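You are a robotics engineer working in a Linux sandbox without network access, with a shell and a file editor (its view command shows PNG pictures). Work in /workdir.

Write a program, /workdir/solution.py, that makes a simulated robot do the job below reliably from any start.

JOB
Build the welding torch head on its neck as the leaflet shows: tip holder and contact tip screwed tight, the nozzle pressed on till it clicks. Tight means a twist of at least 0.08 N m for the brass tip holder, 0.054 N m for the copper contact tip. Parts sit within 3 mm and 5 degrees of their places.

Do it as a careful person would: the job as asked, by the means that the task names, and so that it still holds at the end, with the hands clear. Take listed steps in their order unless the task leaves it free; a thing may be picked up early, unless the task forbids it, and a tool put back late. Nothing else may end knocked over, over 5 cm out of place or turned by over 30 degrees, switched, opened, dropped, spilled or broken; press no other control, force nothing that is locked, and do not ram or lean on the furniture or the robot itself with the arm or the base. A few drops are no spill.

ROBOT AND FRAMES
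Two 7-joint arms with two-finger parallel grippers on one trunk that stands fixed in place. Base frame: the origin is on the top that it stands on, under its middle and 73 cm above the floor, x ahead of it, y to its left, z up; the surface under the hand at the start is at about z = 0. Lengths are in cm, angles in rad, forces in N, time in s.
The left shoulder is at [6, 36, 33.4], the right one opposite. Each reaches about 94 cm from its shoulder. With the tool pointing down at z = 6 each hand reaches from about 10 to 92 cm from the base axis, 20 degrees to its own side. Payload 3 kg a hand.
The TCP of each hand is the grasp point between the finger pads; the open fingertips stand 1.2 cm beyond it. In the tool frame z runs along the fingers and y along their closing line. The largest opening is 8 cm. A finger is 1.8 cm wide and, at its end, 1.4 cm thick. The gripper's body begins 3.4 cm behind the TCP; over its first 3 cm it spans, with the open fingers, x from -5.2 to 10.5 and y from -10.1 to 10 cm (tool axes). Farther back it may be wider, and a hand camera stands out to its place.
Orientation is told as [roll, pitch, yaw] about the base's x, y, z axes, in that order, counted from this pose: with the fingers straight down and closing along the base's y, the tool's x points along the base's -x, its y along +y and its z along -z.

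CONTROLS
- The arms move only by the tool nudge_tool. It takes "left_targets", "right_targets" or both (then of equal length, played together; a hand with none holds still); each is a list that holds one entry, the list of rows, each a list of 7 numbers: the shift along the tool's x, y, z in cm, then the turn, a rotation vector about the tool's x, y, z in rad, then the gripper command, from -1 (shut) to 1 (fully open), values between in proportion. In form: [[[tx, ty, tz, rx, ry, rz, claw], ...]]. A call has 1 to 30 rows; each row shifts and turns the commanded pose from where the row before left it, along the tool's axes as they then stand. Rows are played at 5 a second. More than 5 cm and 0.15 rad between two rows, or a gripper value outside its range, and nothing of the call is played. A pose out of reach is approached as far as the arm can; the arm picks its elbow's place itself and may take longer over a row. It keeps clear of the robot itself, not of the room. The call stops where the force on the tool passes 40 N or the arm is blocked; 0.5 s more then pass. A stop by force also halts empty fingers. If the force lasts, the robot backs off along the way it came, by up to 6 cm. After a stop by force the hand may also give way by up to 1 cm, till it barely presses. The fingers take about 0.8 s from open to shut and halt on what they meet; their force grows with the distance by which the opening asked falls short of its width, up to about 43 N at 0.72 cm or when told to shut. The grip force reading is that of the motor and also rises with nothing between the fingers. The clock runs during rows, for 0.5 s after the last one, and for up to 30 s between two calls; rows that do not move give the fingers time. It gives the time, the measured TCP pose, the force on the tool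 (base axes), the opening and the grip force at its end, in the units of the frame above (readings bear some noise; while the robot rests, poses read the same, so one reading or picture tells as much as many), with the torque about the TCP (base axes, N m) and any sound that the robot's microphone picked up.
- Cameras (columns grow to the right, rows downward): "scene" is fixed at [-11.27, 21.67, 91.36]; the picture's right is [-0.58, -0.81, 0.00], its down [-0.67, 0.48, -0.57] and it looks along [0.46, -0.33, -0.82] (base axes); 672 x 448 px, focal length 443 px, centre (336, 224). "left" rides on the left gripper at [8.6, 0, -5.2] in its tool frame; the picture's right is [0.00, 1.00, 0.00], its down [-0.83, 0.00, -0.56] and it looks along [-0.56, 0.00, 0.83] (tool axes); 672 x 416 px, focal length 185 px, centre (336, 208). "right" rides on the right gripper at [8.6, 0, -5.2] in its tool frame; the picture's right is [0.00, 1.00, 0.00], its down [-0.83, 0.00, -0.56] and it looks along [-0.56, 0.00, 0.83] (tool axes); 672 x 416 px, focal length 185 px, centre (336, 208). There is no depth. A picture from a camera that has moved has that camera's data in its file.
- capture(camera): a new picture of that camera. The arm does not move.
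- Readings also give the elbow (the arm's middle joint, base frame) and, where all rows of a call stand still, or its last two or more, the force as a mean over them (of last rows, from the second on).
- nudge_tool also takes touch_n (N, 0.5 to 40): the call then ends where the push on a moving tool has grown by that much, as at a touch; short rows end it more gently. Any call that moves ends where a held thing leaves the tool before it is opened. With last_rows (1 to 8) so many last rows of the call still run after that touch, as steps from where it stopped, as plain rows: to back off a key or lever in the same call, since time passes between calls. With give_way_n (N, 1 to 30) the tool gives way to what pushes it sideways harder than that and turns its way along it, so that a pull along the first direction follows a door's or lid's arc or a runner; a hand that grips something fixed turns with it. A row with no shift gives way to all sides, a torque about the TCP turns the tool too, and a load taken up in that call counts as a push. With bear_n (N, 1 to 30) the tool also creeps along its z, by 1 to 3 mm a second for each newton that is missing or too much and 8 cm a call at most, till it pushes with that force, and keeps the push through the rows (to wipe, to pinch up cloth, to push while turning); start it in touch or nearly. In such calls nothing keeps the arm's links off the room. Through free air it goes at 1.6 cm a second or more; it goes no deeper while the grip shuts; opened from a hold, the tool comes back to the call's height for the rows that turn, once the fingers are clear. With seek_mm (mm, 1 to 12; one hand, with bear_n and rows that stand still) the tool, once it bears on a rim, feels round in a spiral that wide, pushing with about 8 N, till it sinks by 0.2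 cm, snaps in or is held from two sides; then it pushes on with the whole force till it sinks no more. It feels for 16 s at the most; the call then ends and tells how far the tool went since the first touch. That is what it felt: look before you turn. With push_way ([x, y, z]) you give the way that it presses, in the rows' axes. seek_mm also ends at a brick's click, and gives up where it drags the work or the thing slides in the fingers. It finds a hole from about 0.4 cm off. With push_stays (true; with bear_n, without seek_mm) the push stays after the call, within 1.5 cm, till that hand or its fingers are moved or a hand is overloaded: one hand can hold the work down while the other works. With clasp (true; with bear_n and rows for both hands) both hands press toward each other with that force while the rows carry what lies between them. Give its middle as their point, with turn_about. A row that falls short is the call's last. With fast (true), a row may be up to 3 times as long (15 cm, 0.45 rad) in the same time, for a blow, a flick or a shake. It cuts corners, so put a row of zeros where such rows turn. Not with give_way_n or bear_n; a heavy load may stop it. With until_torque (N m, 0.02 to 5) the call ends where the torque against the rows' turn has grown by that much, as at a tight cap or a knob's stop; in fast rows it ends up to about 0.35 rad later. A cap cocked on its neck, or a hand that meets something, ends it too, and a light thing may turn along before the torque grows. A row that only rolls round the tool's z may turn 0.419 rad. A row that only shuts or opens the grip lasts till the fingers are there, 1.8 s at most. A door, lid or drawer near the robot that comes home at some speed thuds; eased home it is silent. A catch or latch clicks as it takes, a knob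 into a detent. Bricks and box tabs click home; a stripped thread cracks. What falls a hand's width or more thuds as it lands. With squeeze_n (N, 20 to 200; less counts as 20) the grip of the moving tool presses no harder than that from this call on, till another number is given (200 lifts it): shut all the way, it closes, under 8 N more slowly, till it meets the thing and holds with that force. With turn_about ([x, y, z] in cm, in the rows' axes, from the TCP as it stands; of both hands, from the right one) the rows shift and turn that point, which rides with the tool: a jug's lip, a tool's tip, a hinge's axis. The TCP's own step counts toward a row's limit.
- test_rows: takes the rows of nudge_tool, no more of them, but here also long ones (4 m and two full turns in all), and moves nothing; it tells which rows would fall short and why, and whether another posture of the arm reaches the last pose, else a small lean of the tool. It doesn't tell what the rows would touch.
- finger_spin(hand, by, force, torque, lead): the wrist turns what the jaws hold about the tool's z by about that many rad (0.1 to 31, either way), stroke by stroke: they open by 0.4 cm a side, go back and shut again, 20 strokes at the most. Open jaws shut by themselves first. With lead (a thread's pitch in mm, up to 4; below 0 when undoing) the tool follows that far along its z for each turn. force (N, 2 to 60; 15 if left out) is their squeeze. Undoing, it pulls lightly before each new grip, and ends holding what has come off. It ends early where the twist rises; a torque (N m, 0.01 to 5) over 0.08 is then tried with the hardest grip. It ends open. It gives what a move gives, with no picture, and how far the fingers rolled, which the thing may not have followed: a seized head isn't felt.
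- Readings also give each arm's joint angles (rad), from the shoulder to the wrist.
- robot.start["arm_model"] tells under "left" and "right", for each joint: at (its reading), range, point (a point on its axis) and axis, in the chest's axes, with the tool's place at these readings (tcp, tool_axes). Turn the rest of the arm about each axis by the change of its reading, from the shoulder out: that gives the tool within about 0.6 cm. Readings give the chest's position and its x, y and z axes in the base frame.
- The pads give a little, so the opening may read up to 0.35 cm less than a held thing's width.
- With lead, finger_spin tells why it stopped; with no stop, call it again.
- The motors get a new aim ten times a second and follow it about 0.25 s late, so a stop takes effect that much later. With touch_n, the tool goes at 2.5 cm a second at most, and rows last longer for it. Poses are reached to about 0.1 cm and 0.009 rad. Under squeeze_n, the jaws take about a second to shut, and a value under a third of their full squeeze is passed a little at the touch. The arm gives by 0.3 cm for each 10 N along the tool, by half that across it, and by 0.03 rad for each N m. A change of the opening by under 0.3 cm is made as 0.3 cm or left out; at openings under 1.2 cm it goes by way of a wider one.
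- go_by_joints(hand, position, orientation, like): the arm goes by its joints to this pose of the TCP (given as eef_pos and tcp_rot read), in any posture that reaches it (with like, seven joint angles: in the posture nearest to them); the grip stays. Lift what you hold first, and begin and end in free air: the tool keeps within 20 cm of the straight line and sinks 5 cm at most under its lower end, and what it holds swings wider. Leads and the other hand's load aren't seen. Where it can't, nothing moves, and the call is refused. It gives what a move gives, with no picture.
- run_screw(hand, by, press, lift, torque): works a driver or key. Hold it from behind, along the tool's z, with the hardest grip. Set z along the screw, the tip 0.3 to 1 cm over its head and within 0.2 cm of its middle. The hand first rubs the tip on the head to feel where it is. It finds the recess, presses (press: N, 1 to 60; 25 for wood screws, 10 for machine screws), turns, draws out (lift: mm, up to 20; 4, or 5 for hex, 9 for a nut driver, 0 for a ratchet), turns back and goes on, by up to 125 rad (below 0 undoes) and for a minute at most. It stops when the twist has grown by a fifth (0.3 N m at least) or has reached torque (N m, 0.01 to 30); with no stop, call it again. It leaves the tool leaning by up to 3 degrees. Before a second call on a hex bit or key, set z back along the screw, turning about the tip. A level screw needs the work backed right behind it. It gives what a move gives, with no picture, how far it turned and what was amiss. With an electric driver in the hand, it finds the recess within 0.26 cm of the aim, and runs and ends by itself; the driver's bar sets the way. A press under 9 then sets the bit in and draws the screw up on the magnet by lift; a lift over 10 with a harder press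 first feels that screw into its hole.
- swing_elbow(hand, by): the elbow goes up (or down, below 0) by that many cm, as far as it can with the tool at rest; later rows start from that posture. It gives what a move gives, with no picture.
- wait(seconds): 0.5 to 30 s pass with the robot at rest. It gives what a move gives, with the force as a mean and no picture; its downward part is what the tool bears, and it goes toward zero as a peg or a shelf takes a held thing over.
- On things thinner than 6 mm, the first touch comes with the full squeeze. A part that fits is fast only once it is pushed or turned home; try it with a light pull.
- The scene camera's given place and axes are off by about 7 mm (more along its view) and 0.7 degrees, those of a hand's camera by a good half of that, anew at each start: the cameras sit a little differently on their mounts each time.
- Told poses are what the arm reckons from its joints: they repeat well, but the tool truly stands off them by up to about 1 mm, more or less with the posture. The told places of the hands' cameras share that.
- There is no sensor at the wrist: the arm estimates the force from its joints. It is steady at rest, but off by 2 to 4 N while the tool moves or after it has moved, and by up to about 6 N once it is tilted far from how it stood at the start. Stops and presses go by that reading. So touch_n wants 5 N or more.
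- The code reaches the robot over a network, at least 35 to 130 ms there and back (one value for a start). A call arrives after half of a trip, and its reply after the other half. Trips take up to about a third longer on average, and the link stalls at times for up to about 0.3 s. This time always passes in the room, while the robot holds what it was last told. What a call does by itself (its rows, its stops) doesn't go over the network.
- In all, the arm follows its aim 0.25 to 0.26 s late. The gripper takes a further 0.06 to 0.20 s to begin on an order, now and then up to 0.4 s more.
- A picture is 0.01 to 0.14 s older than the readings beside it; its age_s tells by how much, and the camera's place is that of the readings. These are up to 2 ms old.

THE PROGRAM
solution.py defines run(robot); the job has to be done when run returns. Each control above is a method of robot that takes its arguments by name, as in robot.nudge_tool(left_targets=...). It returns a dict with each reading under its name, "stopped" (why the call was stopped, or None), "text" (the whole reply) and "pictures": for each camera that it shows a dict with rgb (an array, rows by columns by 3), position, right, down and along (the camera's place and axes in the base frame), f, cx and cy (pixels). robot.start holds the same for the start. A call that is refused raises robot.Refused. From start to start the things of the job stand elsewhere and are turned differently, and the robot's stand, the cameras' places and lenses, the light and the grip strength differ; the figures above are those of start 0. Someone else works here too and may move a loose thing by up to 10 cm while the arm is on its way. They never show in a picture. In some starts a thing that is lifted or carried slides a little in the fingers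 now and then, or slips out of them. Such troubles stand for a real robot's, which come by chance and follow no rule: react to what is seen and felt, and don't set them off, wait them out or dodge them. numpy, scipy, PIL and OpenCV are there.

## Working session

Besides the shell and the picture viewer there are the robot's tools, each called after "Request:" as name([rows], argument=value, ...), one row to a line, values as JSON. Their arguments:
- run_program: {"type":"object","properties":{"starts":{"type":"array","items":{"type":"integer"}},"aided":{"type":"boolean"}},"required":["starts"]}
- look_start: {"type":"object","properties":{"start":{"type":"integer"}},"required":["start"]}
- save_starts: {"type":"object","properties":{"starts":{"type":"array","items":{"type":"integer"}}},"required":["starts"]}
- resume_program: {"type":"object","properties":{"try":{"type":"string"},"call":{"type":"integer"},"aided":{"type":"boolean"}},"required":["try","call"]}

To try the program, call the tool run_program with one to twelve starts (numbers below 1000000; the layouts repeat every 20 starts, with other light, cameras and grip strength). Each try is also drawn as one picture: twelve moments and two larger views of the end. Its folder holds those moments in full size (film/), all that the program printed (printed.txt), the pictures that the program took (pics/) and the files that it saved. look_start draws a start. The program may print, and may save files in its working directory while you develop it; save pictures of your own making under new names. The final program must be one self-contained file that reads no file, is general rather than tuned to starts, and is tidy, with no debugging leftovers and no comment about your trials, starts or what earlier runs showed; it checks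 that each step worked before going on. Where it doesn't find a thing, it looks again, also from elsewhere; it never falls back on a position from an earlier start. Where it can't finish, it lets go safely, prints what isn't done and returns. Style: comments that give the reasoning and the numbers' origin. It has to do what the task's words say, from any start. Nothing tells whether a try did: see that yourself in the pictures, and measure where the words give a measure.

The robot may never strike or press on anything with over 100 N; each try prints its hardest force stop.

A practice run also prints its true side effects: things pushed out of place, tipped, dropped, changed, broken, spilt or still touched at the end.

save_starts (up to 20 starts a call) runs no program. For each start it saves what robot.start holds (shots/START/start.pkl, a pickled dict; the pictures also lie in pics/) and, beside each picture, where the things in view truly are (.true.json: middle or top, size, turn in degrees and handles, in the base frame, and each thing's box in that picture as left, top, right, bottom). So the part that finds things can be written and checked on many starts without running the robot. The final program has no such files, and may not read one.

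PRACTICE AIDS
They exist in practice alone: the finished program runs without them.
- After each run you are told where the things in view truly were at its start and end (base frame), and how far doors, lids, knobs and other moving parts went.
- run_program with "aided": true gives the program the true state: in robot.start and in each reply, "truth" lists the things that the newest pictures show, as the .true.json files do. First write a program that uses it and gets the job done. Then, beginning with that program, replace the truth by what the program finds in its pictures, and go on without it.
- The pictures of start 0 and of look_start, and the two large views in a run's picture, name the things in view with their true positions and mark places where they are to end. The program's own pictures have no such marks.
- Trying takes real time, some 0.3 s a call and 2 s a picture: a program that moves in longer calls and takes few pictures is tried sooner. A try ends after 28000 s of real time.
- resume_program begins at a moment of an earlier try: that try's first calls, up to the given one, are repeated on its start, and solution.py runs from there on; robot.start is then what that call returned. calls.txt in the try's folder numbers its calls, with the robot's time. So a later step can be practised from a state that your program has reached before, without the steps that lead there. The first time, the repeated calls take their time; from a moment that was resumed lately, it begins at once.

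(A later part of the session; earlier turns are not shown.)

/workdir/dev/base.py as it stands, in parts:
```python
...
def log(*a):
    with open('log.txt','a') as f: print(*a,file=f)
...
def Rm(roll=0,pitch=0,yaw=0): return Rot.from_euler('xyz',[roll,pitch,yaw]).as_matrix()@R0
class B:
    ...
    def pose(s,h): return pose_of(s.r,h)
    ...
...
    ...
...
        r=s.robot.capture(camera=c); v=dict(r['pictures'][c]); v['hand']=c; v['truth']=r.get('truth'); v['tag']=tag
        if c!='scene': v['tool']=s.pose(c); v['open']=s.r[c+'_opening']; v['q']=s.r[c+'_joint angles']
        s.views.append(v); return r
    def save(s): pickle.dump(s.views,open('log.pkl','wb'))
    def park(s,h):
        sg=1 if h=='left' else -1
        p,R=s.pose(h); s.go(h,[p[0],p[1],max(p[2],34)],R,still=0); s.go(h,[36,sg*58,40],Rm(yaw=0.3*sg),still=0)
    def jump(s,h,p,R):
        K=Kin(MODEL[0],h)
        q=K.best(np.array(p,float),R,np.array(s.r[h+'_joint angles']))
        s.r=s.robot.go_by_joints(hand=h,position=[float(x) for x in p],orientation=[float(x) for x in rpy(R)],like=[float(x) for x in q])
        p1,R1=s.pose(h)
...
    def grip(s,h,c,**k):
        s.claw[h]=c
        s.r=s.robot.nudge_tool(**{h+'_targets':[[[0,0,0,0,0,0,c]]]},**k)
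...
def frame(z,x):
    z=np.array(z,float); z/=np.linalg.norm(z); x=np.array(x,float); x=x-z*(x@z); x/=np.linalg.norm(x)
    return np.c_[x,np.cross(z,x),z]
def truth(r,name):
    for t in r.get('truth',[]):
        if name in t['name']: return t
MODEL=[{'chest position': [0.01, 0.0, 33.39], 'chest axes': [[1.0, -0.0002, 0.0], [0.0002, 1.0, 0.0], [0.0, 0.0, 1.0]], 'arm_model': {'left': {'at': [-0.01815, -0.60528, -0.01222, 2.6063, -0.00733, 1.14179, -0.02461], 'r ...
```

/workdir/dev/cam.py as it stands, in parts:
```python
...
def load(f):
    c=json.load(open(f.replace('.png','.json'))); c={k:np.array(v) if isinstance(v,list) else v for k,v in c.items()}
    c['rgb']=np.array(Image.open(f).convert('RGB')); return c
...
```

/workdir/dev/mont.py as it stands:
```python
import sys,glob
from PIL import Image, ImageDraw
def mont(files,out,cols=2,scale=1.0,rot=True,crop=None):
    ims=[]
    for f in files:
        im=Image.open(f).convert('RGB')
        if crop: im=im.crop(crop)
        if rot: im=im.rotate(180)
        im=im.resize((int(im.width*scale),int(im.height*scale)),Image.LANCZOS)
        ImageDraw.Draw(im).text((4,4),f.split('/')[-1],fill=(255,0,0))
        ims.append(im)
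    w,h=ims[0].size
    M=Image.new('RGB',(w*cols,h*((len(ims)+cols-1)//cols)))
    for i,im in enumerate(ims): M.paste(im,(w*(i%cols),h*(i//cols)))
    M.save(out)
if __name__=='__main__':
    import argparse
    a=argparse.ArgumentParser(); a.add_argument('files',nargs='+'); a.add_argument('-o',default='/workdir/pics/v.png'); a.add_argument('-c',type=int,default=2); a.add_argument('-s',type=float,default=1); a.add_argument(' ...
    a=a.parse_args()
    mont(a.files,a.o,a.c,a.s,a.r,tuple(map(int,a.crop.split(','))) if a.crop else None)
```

```bash
cd /workdir; cat dev/kin.py dev/base.py dev/lib.py dev/e5.py
```

```text
import numpy as np
from scipy.spatial.transform import Rotation as Rot
def rodr(a,t):
    x,y,z=a; K=np.array([[0,-z,y],[z,0,-x],[-y,x,0]])
    return np.eye(3)+np.sin(t)*K+(1-np.cos(t))*K@K
class Kin:
    def __init__(s,start,h):
        m=start['arm_model'][h]; C=np.array(start['chest axes']).T; c=np.array(start['chest position'])
        s.q0=np.array(m['at']); s.lim=np.array(m['range'])
        s.pt=np.array(m['point'])@C.T+c; ax=np.array(m['axis'])@C.T; s.ax=ax/np.linalg.norm(ax,axis=1)[:,None]
        s.tcp=C@m['tcp']+c; s.R=Rot.from_matrix(C@np.array(m['tool_axes']).T).as_matrix()
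    def fk(s,q):
        R=np.eye(3); t=np.zeros(3); P=[];A=[]
        for i in range(7):
            P.append(R@s.pt[i]+t); A.append(R@s.ax[i])
            Ri=rodr(s.ax[i],q[i]-s.q0[i]); t=t+R@(s.pt[i]-Ri@s.pt[i]); R=R@Ri
        return R@s.tcp+t,R@s.R,np.array(P),np.array(A)
    def ik(s,p,R,q,it=60,margin=0.12,pull=None):
        q=np.array(q,float)
        for k in range(it):
            p0,R0_,P,A=s.fk(q)
            e=np.r_[(p-p0)/30,Rot.from_matrix(R@R0_.T).as_rotvec()]
            J=np.r_[np.cross(A,p0-P).T/30,A.T]
            Jp=J.T@np.linalg.inv(J@J.T+1e-3*np.eye(6))
            dq=Jp@e
            if k<it-12:
                mid=s.lim.mean(1); half=(s.lim[:,1]-s.lim[:,0])/2
                u=(q-mid)/half
                g=-0.5*u**7
                if pull is not None: g=g+0.2*(pull-q)
                dq+=(np.eye(7)-Jp@J)@g
            dq*=min(1,0.4/np.abs(dq).max()) if np.abs(dq).max()>0 else 1
            q=np.clip(q+dq,s.lim[:,0]+margin,s.lim[:,1]-margin)
        return q,np.linalg.norm(e)
    def best(s,p,R,near=None):
        sg=s.ax[0][2]
        az=np.arctan2(p[1]-s.pt[0][1],p[0]-s.pt[0][0])
        out=[]
        for q7 in (-2.6,-0.8,1.0):
            seed=np.array([sg*az,0.3,0,2.2,0,0.7,q7])
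            q,e=s.ik(p,R,seed,pull=np.array([sg*az,0.3,0,2.2,0,0.7,-0.8]))
            if e<2e-3:
                u=(q-s.lim.mean(1))/((s.lim[:,1]-s.lim[:,0])/2)
                out.append((np.sum(u**8)+0.2*q[2]**2+0.1*q[4]**2+(0 if near is None else 0.02*np.sum((q-near)**2)),q))
        return min(out,key=lambda o:o[0])[1] if out else None
import numpy as np, cv2, time, pickle
from scipy.spatial.transform import Rotation as Rot
def log(*a):
    with open('log.txt','a') as f: print(*a,file=f)
R0=np.diag([-1.,1,-1])
def pose_of(r,h):
    return np.array(r[h+'_eef_pos'],float), Rot.from_euler('xyz',r[h+'_tcp_rot']).as_matrix()@R0
def rpy(R): return Rot.from_matrix(R@R0).as_euler('xyz')
def Rm(roll=0,pitch=0,yaw=0): return Rot.from_euler('xyz',[roll,pitch,yaw]).as_matrix()@R0
class B:
    def __init__(s,robot):
        s.robot=robot; s.views=[]; s.r=robot.start; s.claw={'left':1.,'right':1.}
    def pose(s,h): return pose_of(s.r,h)
    def rows(s,h,p1,R1,claw,step=4.5,ang=0.14):
        p,R=s.pose(h)
        rv=Rot.from_matrix(R.T@R1).as_rotvec()
        n=int(max(1,np.ceil(np.linalg.norm(p1-p)/step),np.ceil(np.linalg.norm(rv)/ang)))
        out=[]
        for i in range(n):
            Ri=R@Rot.from_rotvec(rv*i/n).as_matrix()
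            out.append([*map(float,Ri.T@(p1-p)/n),*map(float,rv/n),float(claw)])
        return out
    def go(s,h,p1,R1=None,claw=None,step=4.5,ang=0.14,still=3,**k):
        if R1 is None: R1=s.pose(h)[1]
        if claw is not None: s.claw[h]=claw
        p1=np.array(p1,float)
        rows=s.rows(h,p1,R1,s.claw[h],step,ang)+[[0,0,0,0,0,0,float(s.claw[h])]]*still
        for i in range(0,len(rows),30):
            s.r=s.robot.nudge_tool(**{h+'_targets':[rows[i:i+30]]},**k)
            if s.r['stopped']: break
        p,R=s.pose(h)
        log('go',h,np.round(p1,2),'err',np.round(p-p1,2),np.round(Rot.from_matrix(R@R1.T).as_rotvec(),3),s.r['stopped'],'F',s.r[h+'_wrist_force'],'q',s.r[h+'_joint angles'],'t',s.r['t'])
        return s.r
    def cap(s,c,tag=None):
        r=s.robot.capture(camera=c); v=dict(r['pictures'][c]); v['hand']=c; v['truth']=r.get('truth'); v['tag']=tag
        if c!='scene': v['tool']=s.pose(c); v['open']=s.r[c+'_opening']; v['q']=s.r[c+'_joint angles']
        s.views.append(v); return r
    def save(s): pickle.dump(s.views,open('log.pkl','wb'))
    def park(s,h):
        sg=1 if h=='left' else -1
        p,R=s.pose(h); s.go(h,[p[0],p[1],max(p[2],34)],R,still=0); s.go(h,[36,sg*58,40],Rm(yaw=0.3*sg),still=0)
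    def jump(s,h,p,R):
        K=Kin(MODEL[0],h)
        q=K.best(np.array(p,float),R,np.array(s.r[h+'_joint angles']))
        s.r=s.robot.go_by_joints(hand=h,position=[float(x) for x in p],orientation=[float(x) for x in rpy(R)],like=[float(x) for x in q])
        p1,R1=s.pose(h)
        log('jump',h,np.round(p,2),'err',np.round(p1-p,2),np.round(Rot.from_matrix(R1@R.T).as_rotvec(),3),s.r['stopped'],'ik',np.round(q,2),'q',s.r[h+'_joint angles'],'t',s.r['t'])
    def grip(s,h,c,**k):
        s.claw[h]=c
        s.r=s.robot.nudge_tool(**{h+'_targets':[[[0,0,0,0,0,0,c]]]},**k)
        log('grip',h,c,'open',s.r[h+'_opening'],'gf',s.r[h+'_finger_force'],'F',s.r[h+'_wrist_force'],s.r['stopped'])
def frame(z,x):
    z=np.array(z,float); z/=np.linalg.norm(z); x=np.array(x,float); x=x-z*(x@z); x/=np.linalg.norm(x)
    return np.c_[x,np.cross(z,x),z]
def truth(r,name):
    for t in r.get('truth',[]):
        if name in t['name']: return t
MODEL=[{'chest position': [0.01, 0.0, 33.39], 'chest axes': [[1.0, -0.0002, 0.0], [0.0002, 1.0, 0.0], [0.0, 0.0, 1.0]], 'arm_model': {'left': {'at': [-0.01815, -0.60528, -0.01222, 2.6063, -0.00733, 1.14179, -0.02461], 'range': [[-2.86234, 2.86234], [-1.72788, 1.72788], [-2.86234, 2.86234], [0.10472, 3.03687], [-2.86234, 2.86234], [-0.57596, 3.12414], [-3.64774, 2.07694]], 'point': [[6.0, 36.0, 0.0], [6.0, 36.0, 0.0], [-11.98, 35.68, 25.99], [-5.2, 35.9, 30.68], [33.13, 36.92, 22.16], [33.13, 36.92, 22.16], [41.91, 37.13, 11.45]], 'axis': [[0.0, 0.0, -1.0], [-0.0181, 0.9998, 0.0], [0.569, 0.0103, -0.8223], [-0.0281, 0.9996, -0.007], [-0.9086, -0.0227, 0.4171], [-0.0251, 0.9997, -0.0004], [0.0012, 0.0004, 1.0]], 'slides': [False, False, False, False, False, False, False], 'tcp': [41.9, 37.13, 1.45], 'tool_axes': [[-1.0, -0.0005, 0.0012], [-0.0005,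 1.0, -0.0004], [-0.0012, -0.0004, -1.0]]}, 'right': {'at': [0.50178, 0.23754, 0.08849, 1.78303, -0.02251, 1.12137, 0.5969], 'range': [[-2.86234, 2.86234], [-1.72788, 1.72788], [-2.86234, 2.86234], [0.10472, 3.03687], [-2.86234, 2.86234], [-0.57596, 3.12414], [-3.64774, 2.07694]], 'point': [[6.0, -36.0, 0.0], [6.0, -36.0, 0.0], [12.52, -32.42, 30.72], [19.17, -27.94, 28.78], [50.83, -6.62, 19.56], [50.83, -6.62, 19.56], [58.11, -1.66, 8.86]], 'axis': [[0.0, 0.0, 1.0], [-0.4809, 0.8768, 0.0], [0.2063, 0.1131, 0.9719], [-0.5544, 0.832, 0.0208], [0.7448, 0.5071, -0.4338], [-0.5626, 0.8267, 0.0005], [0.0003, 0.0008, -1.0]], 'slides': [False, False, False, False, False, False, False], 'tcp': [58.11, -1.65, -1.14], 'tool_axes': [[-1.0, -0.0007, -0.0003], [-0.0007, 1.0, 0.0008], [0.0003, 0.0008, -1.0]]}}}]
import glob,pickle,sys
for _f in sorted(glob.glob('/workdir/src/*.py')): exec(compile(open(_f).read(),_f,'exec'))
np.set_printoptions(precision=3,suppress=True,linewidth=170)
def loadlog(f,cal=None):
    L=pickle.load(open(f,'rb')); E={}
    for h in ('left','right'):
        P=[(c,c['open']) for c in L if c['hand']==h and c['tag']=='cal']
        if P: E[h],q=calibrate(P); print(h,E[h],round(q,2))
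        elif cal: E[h]=cal[h]
    for c in L:
        if c['hand'] in E:
            p,R=c['tool']; a,A=mounted(E[c['hand']]); c['view']=View(c,p+R@a,R@A)
    return L,E
def rect(v,P,axis,w,lo,hi,S=150):
    """rectify onto plane through axis facing camera, with grid"""
    P=np.array(P,float); axis=unit(np.array(axis,float)); e=unit(np.cross(axis,v.at-P))
    xs=np.arange(-w,w,1/S)+.5/S; zs=np.arange(hi,lo,-1/S)-.5/S
    X=P+xs[None,:,None]*e+zs[:,None,None]*axis
    im=cv2.remap(v.rgb,(v.project(X)-.5).astype(np.float32),None,cv2.INTER_CUBIC)
    for x in np.arange(-int(w*2)/2,w,.5):
        for z in np.arange(np.ceil(lo*2)/2,hi,.5):
            cv2.circle(im,(int((x+w)*S),int((hi-z)*S)),2 if (x%1==0 and z%1==0) else 1,(255,0,0),-1)
    for z in np.arange(np.ceil(lo),hi): cv2.putText(im,'%g'%z,(2,int((hi-z)*S)+4),0,.45,(255,255,0),1)
    return im
def hcat(ims):
    H=max(i.shape[0] for i in ims); return np.hstack([np.pad(i,((0,H-i.shape[0]),(0,4),(0,0))) for i in ims])
def vcat(ims):
    W=max(i.shape[1] for i in ims); return np.vstack([np.pad(i,((0,4),(0,W-i.shape[1]),(0,0))) for i in ims])
def show(im,f='/workdir/pics/v.png'): cv2.imwrite(f,im[...,::-1])
def zoom(v,P,size=4,n=400,up=(0,0,1)):
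    P=np.asarray(P,float); a=unit(P-v.at); r=unit(np.cross(a,up)); d=np.cross(a,r)
    g=(np.arange(n)+.5-n/2)/n*size; X=P+g[None,:,None]*r+g[:,None,None]*d
    return cv2.remap(v.rgb,(v.project(X)-.5).astype(np.float32),None,cv2.INTER_CUBIC)
def plane(v,O,ex,ey,xr,yr,S=40,grid=1):
    xs=np.arange(xr[0],xr[1],1/S)+.5/S; ys=np.arange(yr[0],yr[1],1/S)+.5/S
    X=np.array(O,float)+xs[None,:,None]*np.array(ex)+ys[:,None,None]*np.array(ey)
    im=cv2.remap(v.rgb,(v.project(X)-.5).astype(np.float32),None,cv2.INTER_CUBIC)
    if grid:
      for x in np.arange(np.ceil(xr[0]),xr[1],grid):
        for y in np.arange(np.ceil(yr[0]),yr[1],grid):
            cv2.circle(im,(int((x-xr[0])*S),int((y-yr[0])*S)),3 if (x%5==0 and y%5==0) else 1,(255,255,0) if x==0 or y==0 else (255,0,0),-1)
    return im
def run(robot):
    b=B(robot)
    try: job(robot,b)
    finally: b.save()
def job(robot,b):
    b.park('left'); h='right'
    b.go(h,[45,-16,36],Rm()); b.go(h,[24,-3,20],Rm())
    b.cap(h,'cal'); b.grip(h,0); b.cap(h,'cal'); b.grip(h,-0.7); b.cap(h,'cal'); b.grip(h,1)
    N=np.array([32,-3,0.])
    for yaw in (0,0.8,1.6,2.4,-0.8):
        b.jump(h,N+[0,0,16],Rm(yaw=yaw)); b.go(h,N+[0,0,11]); b.cap(h,'neck'); b.go(h,N+[0,0,16])
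    b.jump(h,N+[0,0,20],Rm(yaw=0.6))
    for yaw in (0.6,):
        d=np.array([np.cos(yaw),np.sin(yaw),0])
        b.go(h,N+d*2+[0,0,16],Rm(pitch=-0.7,yaw=yaw)); b.go(h,N+d*2+[0,0,10.5]); b.cap(h,'neckside'); b.go(h,N+d*4.5+[0,0,10.5]); b.cap(h,'neckside'); b.go(h,N+d*2+[0,0,20])
    for name,c,yaws in [('tip',(16.5,19.8,0),(0.35,)),('ring',(15.1,6.8,0),(1.3,)),('diff',(25.4,4.5,0),(2.2,))]:
        for yaw in yaws:
            d=np.array([np.cos(yaw),np.sin(yaw),0]); c=np.array(c,float)
            b.jump(h,c+d*4+[0,0,16],Rm(yaw=yaw)); b.go(h,c+d*7.5+[0,0,3.6],Rm(pitch=-0.25,yaw=yaw)); b.cap(h,name)
            b.go(h,c+d*4.5+[0,0,3.9]); b.cap(h,name); b.go(h,c+d*6+[1,-4,3.9]); b.cap(h,name)
            b.go(h,c+d*4+[0,0,16],Rm(yaw=yaw))
    b.park(h); h='left'
    b.go(h,[24,3,22],Rm())
    b.cap(h,'cal'); b.grip(h,0); b.cap(h,'cal'); b.grip(h,-0.7); b.cap(h,'cal'); b.grip(h,1)
    c=np.array([32.3,-17.7,0])
    for yaw,off in ((-0.2,6),(-1.2,0)):
        d=np.array([np.cos(yaw),np.sin(yaw),0])
        b.jump(h,c+d*off+[0,0,18],Rm(yaw=yaw)); b.go(h,c+d*off+[0,0,6.5]); b.cap(h,'nozzle'); b.go(h,c+d*off+[0,0,18])
    b.save()
```

View /workdir/start0/pics/000_scene.png

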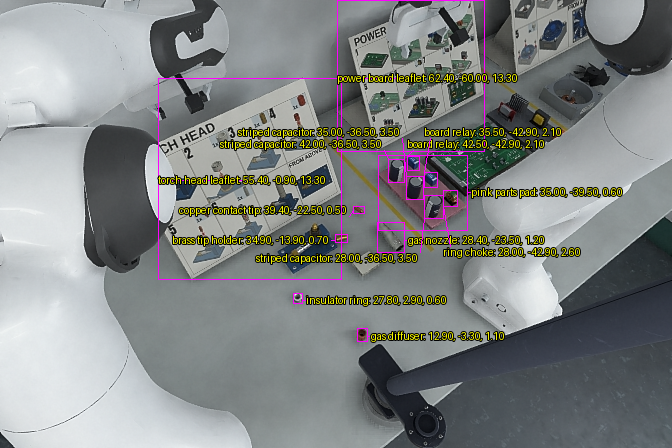

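```bash
cd /workdir; cat > dev/layouts.py <<'E'
import json,glob,numpy as np
def layout(s):
    T={}
    for f in glob.glob(f'/workdir/shots/{s}/pics/*.true.json')+glob.glob(f'/workdir/shots/{s}/*.true.json'):
        d=json.load(open(f))
        d=d if isinstance(d,list) else d.get('things',d)
        for t in d: T.setdefault(t['name'],t)
    return T
if __name__=='__main__':
    T=layout(0); print(json.dumps(T['brass tip holder'])); print(json.dumps(T['torch head leaflet']))
    for s in range(20):
        T=layout(s); o=f'{s:2d}'
        for n,k in (('contact tip rack','rack'),('insulator ring','ring'),('gas diffuser','dif'),('brass tip holder','hol'),('copper contact tip','tip'),('gas nozzle','noz'),('torch head leaflet','leaf'),('pink parts pad','pad')):
            t=T.get(n)
            if t is None: o+=f' {k} -'; continue
            c=[v for kk,v in t.items() if kk in('middle','center','centre','pos','position')]
            c=c[0] if c else None
            o+=f' {k} {c[0]:.1f},{c[1]:.1f}' if c else str(t)
            if k in('hol','tip','noz','leaf'): o+='/%s'%[round(v) for kk,v in t.items() if 'yaw' in kk or 'turn' in kk]
        print(o)
E
python3 dev/layouts.py
```

```text
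{"name": "brass tip holder", "centre": [34.9, -13.9, 0.7], "size": [1.4, 1.4, 2.6], "yaw": 74.0, "tilt": 90, "foot_top_z": [0.0, 1.4], "box": [335, 234, 347, 242]}
{"name": "torch head leaflet", "centre": [55.4, -0.9, 13.3], "size": [42.0, 19.3, 26.5], "yaw": -89.0, "tilt": 0, "foot_top_z": [0.0, 26.5], "box": [158, 78, 341, 279]}
 0 rack - ring 27.8,2.9 dif 12.9,-3.3 hol 34.9,-13.9/[74] tip 39.4,-22.5/[16] noz 28.4,-23.5/[87] leaf 55.4,-0.9/[-89] pad 35.0,-39.5
 1 rack - ring 15.1,6.8 dif 25.4,4.5 hol 37.4,-1.3/[62] tip 16.5,19.8/[110] noz 32.3,-17.7/[-12] leaf 54.0,-2.3/[-90] pad 30.0,-34.5
 2 rack - ring 30.5,1.2 dif 42.2,-4.6 hol 41.3,8.7/[-170] tip 36.4,4.9/[145] noz 23.5,2.0/[180] leaf 60.4,2.8/[-87] pad 35.0,-39.5
 3 rack 26.0,0.5 ring 35.2,-5.9 dif 27.0,-7.7 hol 35.0,24.9/[-82] tip 44.6,4.2/[16] noz 19.5,-5.5/[-11] leaf 60.0,8.1/[-84] pad 35.0,-24.5
 4 rack - ring 11.8,14.5 dif 23.8,23.0 hol 20.2,-21.3/[-152] tip 40.9,5.7/[39] noz 34.7,15.1/[-48] leaf 56.0,1.5/[-90] pad -
 5 rack 26.0,5.5 ring 18.1,2.1 dif 31.3,34.5 hol 24.6,20.3/[-61] tip 29.6,16.7/[170] noz 18.6,10.3/[1] leaf 53.4,20.9/[-92] pad 35.0,-19.5
 6 rack - ring 18.1,-2.2 dif 27.9,-10.0 hol 24.9,7.8/[-111] tip 24.3,2.1/[-138] noz 14.2,7.3/[-34] leaf 52.9,5.3/[-86] pad -
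 7 rack - ring 26.9,-8.0 dif 25.9,-13.6 hol 24.9,5.7/[-171] tip 40.1,-9.3/[135] noz 32.9,10.6/[45] leaf 57.5,-8.5/[-91] pad 30.0,-39.5
 8 rack - ring 36.9,-5.9 dif 29.0,-22.3 hol 33.2,-14.2/[9] tip 20.8,-24.9/[144] noz 13.2,1.7/[147] leaf 53.0,1.5/[-93] pad 30.0,-39.5
 9 rack - ring 37.8,-5.6 dif 30.3,-15.3 hol 35.6,-15.8/[11] tip 27.7,-11.1/[177] noz 22.6,0.0/[-77] leaf 54.3,-5.9/[-93] pad 30.0,-39.5
10 rack - ring 34.7,23.9 dif 25.8,-3.8 hol 24.4,22.4/[-123] tip 40.7,1.9/[-86] noz 13.8,19.3/[30] leaf 57.8,14.4/[-99] pad 35.0,-19.5
11 rack 26.0,-4.5 ring 12.5,6.6 dif 37.0,-9.6 hol 42.4,11.4/[169] tip 32.5,21.0/[-84] noz 21.1,6.8/[135] leaf 58.7,-6.0/[-92] pad 35.0,-29.5
12 rack - ring 37.2,12.8 dif 32.3,-10.4 hol 23.7,6.5/[41] tip - noz 20.9,0.0/[118] leaf 52.9,2.2/[-96] pad -
13 rack - ring 29.7,11.8 dif 20.8,12.1 hol 24.9,4.1/[-175] tip 18.8,-13.0/[82] noz 34.5,-4.6/[-118] leaf 54.4,15.5/[-98] pad 30.0,-29.5
14 rack - ring 19.0,-8.4 dif 31.3,-1.7 hol 43.1,11.7/[159] tip 29.1,-14.4/[-144] noz 23.4,6.1/[-34] leaf 59.1,5.5/[-89] pad 35.0,-29.5
15 rack - ring 23.2,10.5 dif 41.9,8.8 hol 25.4,-8.3/[74] tip 20.4,-9.1/[-127] noz 45.2,-13.7/[-62] leaf 61.5,-3.9/[-89] pad 35.0,-39.5
16 rack 26.0,-4.5 ring 33.3,12.8 dif 43.2,-7.1 hol 43.5,-13.4/[93] tip 28.8,5.9/[-26] noz 21.7,3.0/[-86] leaf 58.2,3.8/[-91] pad 35.0,-29.5
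17 rack 26.0,0.5 ring 22.0,6.4 dif 43.9,-1.4 hol 27.8,24.8/[175] tip 27.5,8.9/[120] noz 16.0,-8.3/[75] leaf 61.1,3.4/[-87] pad 35.0,-24.5
18 rack 26.0,-4.5 ring 38.5,13.7 dif 39.4,20.6 hol 34.9,-4.4/[-113] tip 26.9,7.1/[22] noz 18.0,7.7/[167] leaf 58.2,-3.6/[-91] pad 35.0,-29.5
19 rack 26.0,5.5 ring 21.7,35.7 dif 30.9,13.8 hol 31.6,6.8/[-180] tip 38.8,-3.2/[119] noz 12.9,5.8/[30] leaf 58.7,17.1/[-95] pad 35.0,-19.5
```

```bash
cd /workdir; cat > dev/p1.py <<'E'
def run(robot):
    b=B(robot); MODEL[0]=robot.start if 'arm_model' in robot.start else MODEL[0]
    try: job(robot,b)
    finally: b.save()
def W(w): return w/4-1
def hd(a): return np.array([np.cos(a),np.sin(a),0.])
def tr(b,c,*names):
    r=b.cap(c,'tr')
    for n in names:
        t=truth(r,n); log('  truth',n,t and (t['centre'],t.get('yaw'),t.get('tilt')))
    return r
def job(robot,b):
    N=np.array([37,12,0.]); Z=np.array([0,0,1.])
    b.park('left'); h='right'
    p,R=b.pose(h); b.go(h,[p[0],p[1],34],still=0); b.go(h,[30,-5,30],Rm()); b.jump(h,[26,5,22],Rm(yaw=0.5))
    b.cap(h,'cal'); b.grip(h,0); b.cap(h,'cal'); b.grip(h,-0.7); b.cap(h,'cal'); b.grip(h,1)
    c=np.array([34.7,23.9,0]); R=Rm(yaw=1.5)
    b.jump(h,c+Z*18,R); b.go(h,c+Z*5,claw=W(4)); b.cap(h,'ring'); b.go(h,c+Z*1.4); b.cap(h,'ring')
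    b.grip(h,-1,squeeze_n=20); b.go(h,c+Z*16); b.cap(h,'held')
    b.go(h,N+Z*16,Rm(yaw=0.5)); b.go(h,N+Z*10.9); b.cap(h,'held')
    r=b.go(h,N+Z*8.3,touch_n=6,step=0.3,still=0); log(r['text']); tr(b,h,'ring')
    b.grip(h,W(3.5)); b.go(h,N+Z*12); tr(b,h,'ring')
    b.go(h,N+Z*20)
    # holder
    a=np.radians(-123); c=np.array([24.4,22.4,0]); g=c-hd(a)*(1.3-0.38); R=Rm(yaw=a)
    b.jump(h,g+Z*18,R); b.go(h,g+Z*5,claw=W(3.5)); b.cap(h,'holder'); b.go(h,g+Z*1.35); b.cap(h,'holder')
    b.grip(h,-1,squeeze_n=25); b.go(h,g+Z*18); b.cap(h,'heldA')
    H=np.array([32,0,22.]); RA=frame([0,1,-1],[0,-1,-1]); RB=frame([0,-1,-1],[0,1,-1])
    b.jump(h,H,RA); b.go(h,H,RA); b.cap(h,'heldA')
    G=H+RA@[-2.3,0,0.65]
    l='left'; b.jump(l,[34,24,30],Rm()); b.cap(l,'cal'); b.grip(l,0); b.cap(l,'cal'); b.grip(l,-0.7); b.cap(l,'cal'); b.grip(l,W(3.5))
    b.jump(l,G-RB[:,2]*12,RB)
    for d in (6,3,0):
        b.go(l,G-RB[:,2]*d,RB); tr(b,l,'holder')
    b.cap(h,'heldA')
    b.grip(l,-1,squeeze_n=25); b.cap(l,'both'); b.grip(h,W(3.5)); b.cap(l,'heldB')
    b.go(h,H-RA[:,2]*3); b.cap(h,'other'); b.go(h,H-RA[:,2]*10); tr(b,l,'holder'); b.go(h,[34,-40,36],still=0)
    b.jump(l,N+Z*20,Rm(yaw=-0.5)); b.go(l,N+Z*12.2); tr(b,l,'holder','ring')
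E
cat dev/kin.py dev/base.py dev/p1.py > solution.py
```

```text
(no output)
```

Request:
run_program(starts=[10], aided=true)

```text
start 10: the program crashed; ended at 56 s after 46 calls; force stops 0; side effects: none; picture: runs/010_start10/film.png
truly, at the start (base frame, cm): insulator ring middle [34.7, 23.9, 0.6], turned 117.0 degrees; gas diffuser middle [25.8, -3.8, 1.1], turned -11.0 degrees; brass tip holder middle [24.4, 22.4, 0.7], turned -123.0 degrees; copper contact tip middle [40.7, 1.9, 0.5], turned -86.0 degrees; gas nozzle middle [13.8, 19.3, 1.2], turned 30.0 degrees; torch head leaflet middle [57.8, 14.4, 13.3], turned -99.0 degrees; striped capacitor middle [42.0, -16.5, 3.5], turned -90.0 degrees; striped capacitor middle [35.0, -16.5, 3.5], turned 0.0 degrees; board relay middle [42.5, -22.9, 2.1], turned 0.0 degrees; pink parts pad middle [35.0, -19.5, 0.6], turned -90.0 degrees; board relay middle [35.5, -22.9, 2.1], turned 0.0 degrees; striped capacitor middle [28.0, -16.5, 3.5], turned 180.0 degrees
truly, at the end (base frame, cm): insulator ring middle [37.0, 12.0, 7.6], turned 66.0 degrees; gas diffuser middle [25.8, -3.8, 1.1], turned -11.0 degrees; brass tip holder middle [24.0, 13.2, 0.7], turned 127.0 degrees; copper contact tip middle [40.7, 1.9, 0.5], turned -86.0 degrees; gas nozzle middle [13.8, 19.3, 1.2], turned 30.0 degrees; contact tip rack middle [26.0, 5.5, 0.6], turned -90.0 degrees; striped capacitor middle [35.0, -16.5, 3.5], turned 0.0 degrees; striped capacitor middle [28.0, -16.5, 3.5], turned 180.0 degrees; striped capacitor middle [42.0, -16.5, 3.5], turned -90.0 degrees; pink parts pad middle [35.0, -19.5, 0.6], turned -90.0 degrees; ring choke middle [28.0, -22.9, 2.6], turned 0.0 degrees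; board relay middle [35.5, -22.9, 2.1], turned 0.0 degrees; board relay middle [42.5, -22.9, 2.1], turned 0.0 degrees; torch head leaflet middle [57.8, 14.4, 13.3], turned -99.0 degrees
Traceback (most recent call last):
  File "solution.py", line 106, in run
    try: job(robot,b)
         ~~~^^^^^^^^^
  File "solution.py", line 135, in job
    b.jump(l,G-RB[:,2]*12,RB)
    ~~~~~~^^^^^^^^^^^^^^^^^^^
  File "solution.py", line 90, in jump
    s.r=s.robot.go_by_joints(hand=h,position=[float(x) for x in p],orientation=[float(x) for x in rpy(R)],like=[float(x) for x in q])
                                                                                                                                  ^
TypeError: 'NoneType' object is not iterable
```

```bash
cd /workdir; cut -c1-190 runs/010_start10/log.txt | sed 's/ q \[.*//' | tail -42; cat runs/010_start10/calls.txt | tail -25 | cut -c1-120
```

```text
grip right -1 open 1.87 gf 20.2 F [-0.3, 1.5, 1.8] None
go right [34.7 23.9 16. ] err [ 0.   -0.01 -0.04] [-0.002  0.    -0.   ] None F [0.9, 0.5, -0.1]
go right [37. 12. 16.] err [-0.03  0.   -0.03] [ 0.001 -0.002  0.006] None F [-0.6, 3.4, 2.2]
go right [37.  12.  10.9] err [-0.02  0.05  0.04] [ 0.001 -0.002  0.   ] None F [-1.0, 1.3, 2.0]
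go right [37.  12.   8.3] err [0.03 0.   1.11] [0. 0. 0.] stopped in row 8 (right hand): the force on the tool changed by as much as was asked; the commanded pose now lies on the row's line,
t: 28.2
left_eef_pos: [35.96, 58.01, 39.99]
left_tcp_rot: [0.0, 0.0, 0.3]
left_wrist_force: [-0.5, 2.0, 0.1]
left_ft_torque: [-0.26, -0.09, 0.07]
left_opening: 8.01
left_finger_force: 0.1
left_joint angles: [-0.283, -0.618, -0.29, 2.459, -0.173, 1.286, -0.171]
left_elbow: [-6.1, 35.01, 63.71]
right_eef_pos: [37.03, 12.0, 9.41]
right_tcp_rot: [0.0, -0.004, 0.506]
right_wrist_force: [0.4, 3.1, 0.4]
right_ft_torque: [-0.13, 0.09, 0.04]
right_opening: 1.85
right_finger_force: 19.3
right_joint angles: [1.185, 0.454, -0.182, 2.138, 0.148, 0.559, 0.391]
right_elbow: [15.31, -17.01, 58.3]
right joints allow a turn about the tool's z of: [2.094, -4.712]
chest position: [0.01, 0.0, 33.39]
chest axes: [[1.0, 0.0, 0.0], [0.0, 1.0, 0.0], [0.0, 0.0, 1.0]]
stopped in row 8 (right hand): the force on the tool changed by as much as was asked; the commanded pose now lies on the row's line, as far along as the tool got
  truth ring ([37.1, 12.0, 8.6], 63.0, 5)
grip right -0.125 open 3.54 gf 0.0 F [0.7, 3.0, 0.1] None
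go right [37. 12. 12.] err [ 0.01 -0.05  0.02] [0. 0. 0.] None F [0.7, 1.6, 0.8]
  truth ring ([37.0, 12.0, 7.6], 66.0, 0)
go right [37. 12. 20.] err [0.04 0.03 0.01] [0. 0. 0.] None F [0.0, 0.4, 1.5]
jump right [24.9  23.17 18.  ] err [ 0.02 -0.02 -0.05] [-0.002  0.001 -0.001] None ik [ 0.93  0.42  0.36  1.93 -0.2   0.82 -2.75]
go right [24.9  23.17  5.  ] err [-0.    0.06  0.09] [0. 0. 0.] None F [-0.9, 1.0, 1.1]
go right [24.9  23.17  1.35] err [ 0.01 -0.   -0.06] [0. 0. 0.] None F [-0.3, 2.5, 0.5]
grip right -1 open 0.0 gf 1.1 F [-0.1, 2.4, 0.4] None
go right [24.9  23.17 18.  ] err [-0.03 -0.06  0.04] [0. 0. 0.] None F [-0.7, 2.8, 0.5]
jump right [32.  0. 22.] err [ 0.05 -0.03  0.01] [-0.    -0.001 -0.005] None ik [ 0.95 -0.21 -0.02  2.71  1.65  0.44 -2.15]
go right [32.  0. 22.] err [-0.04  0.02  0.01] [-0.    -0.002  0.005] None F [0.9, 2.4, 2.0]
jump left [34 24 30] err [-0.02  0.02 -0.05] [ 0.003 -0.002 -0.002] None ik [ 0.19 -0.78  0.21  2.84  0.17  1.08  0.26]
grip left 0 open 4.0 gf 0.1 F [0.4, 4.8, -0.9] None
grip left -0.7 open 1.21 gf 0.0 F [0.4, 4.7, -1.0] None
grip left -0.125 open 3.5 gf 0.0 F [0.6, 4.8, -0.9] None
22 26.0 s capture
23 28.2 s nudge_tool
24 28.3 s capture
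25 29.3 s nudge_tool
26 30.7 s nudge_tool
27 30.8 s capture
28 32.5 s nudge_tool
29 37.6 s go_by_joints
30 39.5 s nudge_tool
31 39.6 s capture
32 41.0 s nudge_tool
33 41.1 s capture
34 43.1 s nudge_tool
35 45.2 s nudge_tool
36 45.3 s capture
37 48.7 s go_by_joints
38 50.1 s nudge_tool
39 50.2 s capture
40 52.0 s go_by_joints
41 52.1 s capture
42 53.3 s nudge_tool
43 53.4 s capture
44 54.6 s nudge_tool
45 54.8 s capture
46 56.0 s nudge_tool
```

View /workdir/runs/010_start10/film.png

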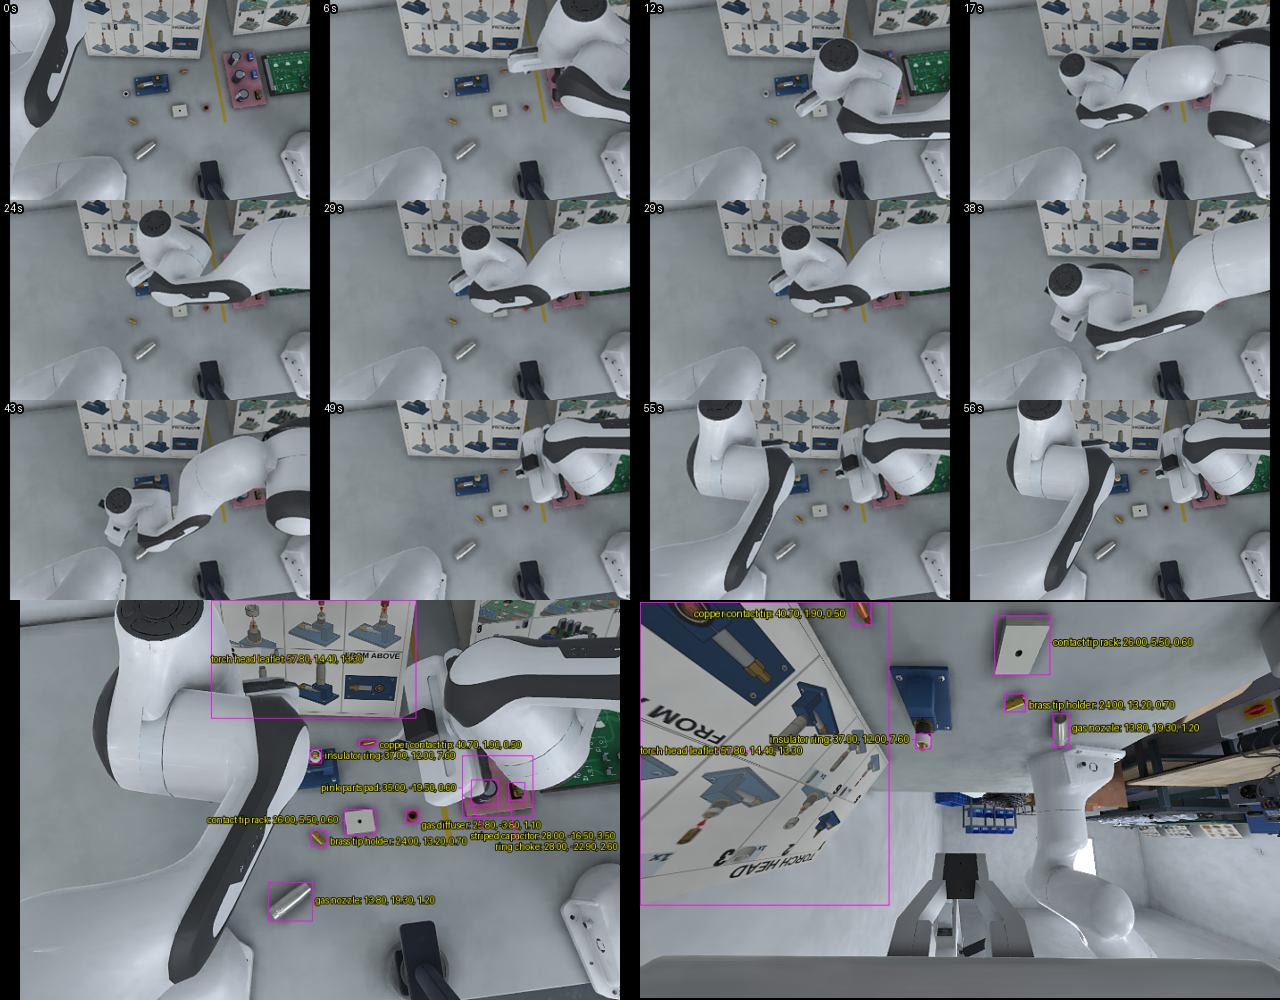

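```bash
cd /workdir; python3 - <<'E'
s=open('dev/p1.py').read()
a=s.index("    b.park('left')"); c=s.index("    # holder")
head=s[:s.index("def job")]
open('dev/head.py','w').write(head)
open('dev/p2.py','w').write('''def job(robot,b):
    N=np.array([37,12,0.]); Z=np.array([0,0,1.]); h='right'; l='left'
    b.go(h,N+Z*20)
    a=np.radians(-123); c=np.array([24.4,22.4,0]); g=c-hd(a)*(1.3-0.38); R=Rm(yaw=a)
    b.jump(h,g+Z*18,R); b.go(h,g+Z*10,claw=W(3.5))
    for k in range(2):
        t=truth(tr(b,h,'holder'),'holder')
        a=np.radians(t['yaw']); c=np.r_[t['centre'][:2],0]; g=c-hd(a)*(1.3-0.38); R=Rm(yaw=a)
        if np.linalg.norm((b.pose(h)[0]-g)[:2])>1: b.go(h,b.pose(h)[0]*[1,1,0]+Z*18); b.jump(h,g+Z*18,R)
        b.go(h,g+Z*5,R)
    b.go(h,g+Z*1.35); b.cap(h,'holder')
    b.grip(h,-1,squeeze_n=25); b.go(h,g+Z*18); b.cap(h,'heldA')
    H=np.array([36,0,22.]); RA=frame([0,1,-1],[0,-1,-1]); RB=frame([0,-1,-1],[0,1,-1])
    b.jump(h,H,RA); b.go(h,H,RA); b.cap(h,'heldA')
    G=H+RA@[-2.3,0,0.65]
    b.jump(l,[34,24,30],Rm()); b.cap(l,'cal'); b.grip(l,0); b.cap(l,'cal'); b.grip(l,-0.7); b.cap(l,'cal'); b.grip(l,W(3.5))
    b.jump(l,G-RB[:,2]*7,RB)
    for d in (6,3,0):
        b.go(l,G-RB[:,2]*d,RB); tr(b,l,'holder')
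    b.cap(h,'heldA')
    b.grip(l,-1,squeeze_n=25); b.cap(l,'both'); b.grip(h,W(3.5)); b.cap(l,'heldB')
    b.go(h,H-RA[:,2]*3); b.cap(h,'other'); b.go(h,H-RA[:,2]*7); tr(b,l,'holder'); b.go(h,[38,-40,36],still=0)
    b.jump(l,N+Z*20,Rm(yaw=-0.5)); b.go(l,N+Z*12.2); tr(b,l,'holder','ring')
''')
E
cat dev/kin.py dev/base.py dev/head.py dev/p2.py > solution.py
```

```text
(no output)
```

Request:
resume_program(try="010_start10", call=26, aided=true)

```text
start 10: the program ran to its end; ended at 86 s after 44 calls; force stops 0; side effects: torch holder is still touched; picture: runs/011_start10/film.png
truly, at the start (base frame, cm): insulator ring middle [34.7, 23.9, 0.6], turned 117.0 degrees; gas diffuser middle [25.8, -3.8, 1.1], turned -11.0 degrees; brass tip holder middle [24.4, 22.4, 0.7], turned -123.0 degrees; copper contact tip middle [40.7, 1.9, 0.5], turned -86.0 degrees; gas nozzle middle [13.8, 19.3, 1.2], turned 30.0 degrees; torch head leaflet middle [57.8, 14.4, 13.3], turned -99.0 degrees; striped capacitor middle [42.0, -16.5, 3.5], turned -90.0 degrees; striped capacitor middle [35.0, -16.5, 3.5], turned 0.0 degrees; board relay middle [42.5, -22.9, 2.1], turned 0.0 degrees; pink parts pad middle [35.0, -19.5, 0.6], turned -90.0 degrees; board relay middle [35.5, -22.9, 2.1], turned 0.0 degrees; striped capacitor middle [28.0, -16.5, 3.5], turned 180.0 degrees
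truly, at the end (base frame, cm): insulator ring middle [37.0, 12.0, 7.6], turned 66.0 degrees; gas diffuser middle [25.8, -3.8, 1.1], turned -11.0 degrees; brass tip holder middle [36.9, 12.0, 10.9], turned -29.0 degrees; copper contact tip middle [40.7, 1.9, 0.5], turned -86.0 degrees; gas nozzle middle [13.8, 19.3, 1.2], turned 30.0 degrees; contact tip rack middle [26.0, 5.5, 0.6], turned -90.0 degrees; torch head leaflet middle [57.8, 14.4, 13.3], turned -99.0 degrees; striped capacitor middle [35.0, -16.5, 3.5], turned 0.0 degrees; striped capacitor middle [42.0, -16.5, 3.5], turned -90.0 degrees; striped capacitor middle [28.0, -16.5, 3.5], turned 180.0 degrees; pink parts pad middle [35.0, -19.5, 0.6], turned -90.0 degrees; board relay middle [35.5, -22.9, 2.1], turned 0.0 degrees; power board leaflet middle [62.4, -40.0, 13.3], turned -90.0 degrees; board relay middle [42.5, -22.9, 2.1], turned 0.0 degrees; ring choke middle [28.0, -22.9, 2.6], turned 0.0 degrees; grey parts pad middle [35.0, -60.5, 1.1], turned -90.0 degrees
```

```bash
cd /workdir; cut -c1-170 runs/011_start10/log.txt | sed 's/ q \[.*//' | tail -32; tail -3 runs/011_start10/calls.txt; ls runs/011_start10/pics | grep png | tr '\n' ' '
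```

```text
  truth holder ([24.4, 22.4, 0.7], -123.0, 90)
go right [24.9  23.17  5.  ] err [-0.    0.1   0.03] [ 0.001 -0.006 -0.002] None F [0.3, 0.8, 0.0]
  truth holder ([24.0, 13.2, 0.7], 127.0, 90)
go right [24.9  23.27 18.  ] err [ 0.06 -0.12 -0.1 ] [0. 0. 0.] None F [0.4, 1.4, 1.0]
jump right [24.55 12.47 18.  ] err [-0.01  0.03 -0.01] [-0.003 -0.003 -0.002] None ik [ 1.19  0.14  0.02  2.32 -0.    0.68 -1.01]
go right [24.55 12.47  5.  ] err [-0.01  0.03  0.02] [-0.     0.005 -0.001] None F [0.7, 0.3, 2.4]
go right [24.55 12.47  1.35] err [-0.05 -0.05 -0.02] [0. 0. 0.] None F [0.8, -0.6, -0.5]
grip right -1 open 2.57 gf 25.2 F [0.5, -0.7, -0.2] None
go right [24.55 12.47 18.  ] err [-0.02 -0.03  0.  ] [0. 0. 0.] None F [1.5, 1.9, 0.7]
jump right [36.  0. 22.] err [ 0.07 -0.05  0.03] [-0.001 -0.     0.001] None ik [ 0.89 -0.14 -0.06  2.64  1.56  0.49 -2.13]
go right [36.  0. 22.] err [-0.07  0.   -0.01] [-0.003 -0.     0.002] None F [-0.5, 3.1, 2.4]
jump left [34 24 30] err [-0.07 -0.04  0.02] [ 0.007 -0.002  0.   ] None ik [ 0.19 -0.78  0.21  2.83  0.17  1.08  0.26]
grip left 0 open 4.0 gf 0.2 F [-0.5, 2.3, -1.8] None
grip left -0.7 open 1.21 gf 0.1 F [-0.3, 2.3, -1.6] None
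grip left -0.125 open 3.5 gf 0.2 F [-0.4, 2.3, -1.6] None
jump left [36.    7.04 28.12] err [-0.02 -0.05  0.03] [-0.002  0.004  0.002] None ik [ 1.03 -0.49 -0.37  2.81  1.05  0.5  -1.79]
go left [36.    6.33 27.41] err [-0.04  0.08 -0.09] [-0.004 -0.005  0.002] None F [0.0, 5.0, -1.1]
  truth holder ([35.9, 1.1, 22.2], -90.0, 90)
go left [36.    4.21 25.29] err [ 0.03 -0.02 -0.01] [ 0.007  0.001 -0.006] None F [-1.0, 2.6, 0.2]
  truth holder ([35.9, 1.1, 22.2], -90.0, 90)
go left [36.    2.09 23.17] err [0.03 0.   0.04] [-0.002  0.001  0.004] None F [1.3, 2.2, 0.2]
  truth holder ([35.9, 1.1, 22.2], -90.0, 90)
grip left -1 open 2.55 gf 24.5 F [-0.1, 2.7, 1.1] None
grip right -0.125 open 3.48 gf 0.0 F [-0.2, 2.2, 3.0] None
go right [36.   -2.12 24.12] err [ 0.   -0.03 -0.04] [ 0.001 -0.001 -0.002] None F [-0.3, 2.1, 2.9]
go right [36.   -4.95 26.95] err [-0.01 -0.02  0.02] [0. 0. 0.] None F [1.7, 4.7, 2.7]
  truth holder ([36.0, 1.1, 22.1], -90.0, 90)
go right [ 38. -40.  36.] err [-0.04  0.02 -0.08] [ 0.004 -0.001  0.   ] None F [-0.2, 2.4, 2.1]
jump left [37. 12. 20.] err [ 0.    0.02 -0.06] [-0.004  0.002 -0.002] None ik [ 0.54 -0.24  0.13  2.73  0.05  0.66  0.12]
go left [37.  12.  12.2] err [-0.03  0.02  0.06] [ 0.003 -0.003 -0.001] None F [0.2, 2.4, 1.2]
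  truth holder ([36.9, 12.0, 10.9], -29.0, 90)
  truth ring ([37.0, 12.0, 7.6], 66.0, 0)
68 84.3 s go_by_joints
69 85.9 s nudge_tool
70 86.0 s capture
037_right.png 039_right.png 046_right.png 049_right.png 053_right.png 056_left.png 058_left.png 060_left.png 065_left.png 067_left.png 069_left.png 070_right.png 073_left.png 075_left.png 077_right.png 079_left.png 085_left.png 
```

```bash
cd /workdir; python3 dev/mont.py -s 3 -c 2 --crop 236,100,436,300 runs/011_start10/pics/046_right.png runs/011_start10/pics/049_right.png; python3 -c "
import pickle
L=pickle.load(open('runs/011_start10/log.pkl','rb'))
print([(i,c['hand'],c['tag']) for i,c in enumerate(L)])"; sed -n 27,42p runs/011_start10/calls.txt | tr '\n' ';'
```

```text
[(0, 'right', 'tr'), (1, 'right', 'tr'), (2, 'right', 'holder'), (3, 'right', 'heldA'), (4, 'right', 'heldA'), (5, 'left', 'cal'), (6, 'left', 'cal'), (7, 'left', 'cal'), (8, 'left', 'tr'), (9, 'left', 'tr'), (10, 'left', 'tr'), (11, 'right', 'heldA'), (12, 'left', 'both'), (13, 'left', 'heldB'), (14, 'right', 'other'), (15, 'left', 'tr'), (16, 'left', 'tr')]
27 32.3 s nudge_tool;28 37.5 s go_by_joints;29 39.1 s nudge_tool;30 39.3 s capture;31 40.9 s nudge_tool;32 41.0 s capture;33 42.9 s nudge_tool;34 46.1 s go_by_joints;35 47.9 s nudge_tool;36 49.4 s nudge_tool;37 49.5 s capture;38 50.9 s nudge_tool;39 52.9 s nudge_tool;40 53.0 s capture;41 56.0 s go_by_joints;42 57.4 s nudge_tool;
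```

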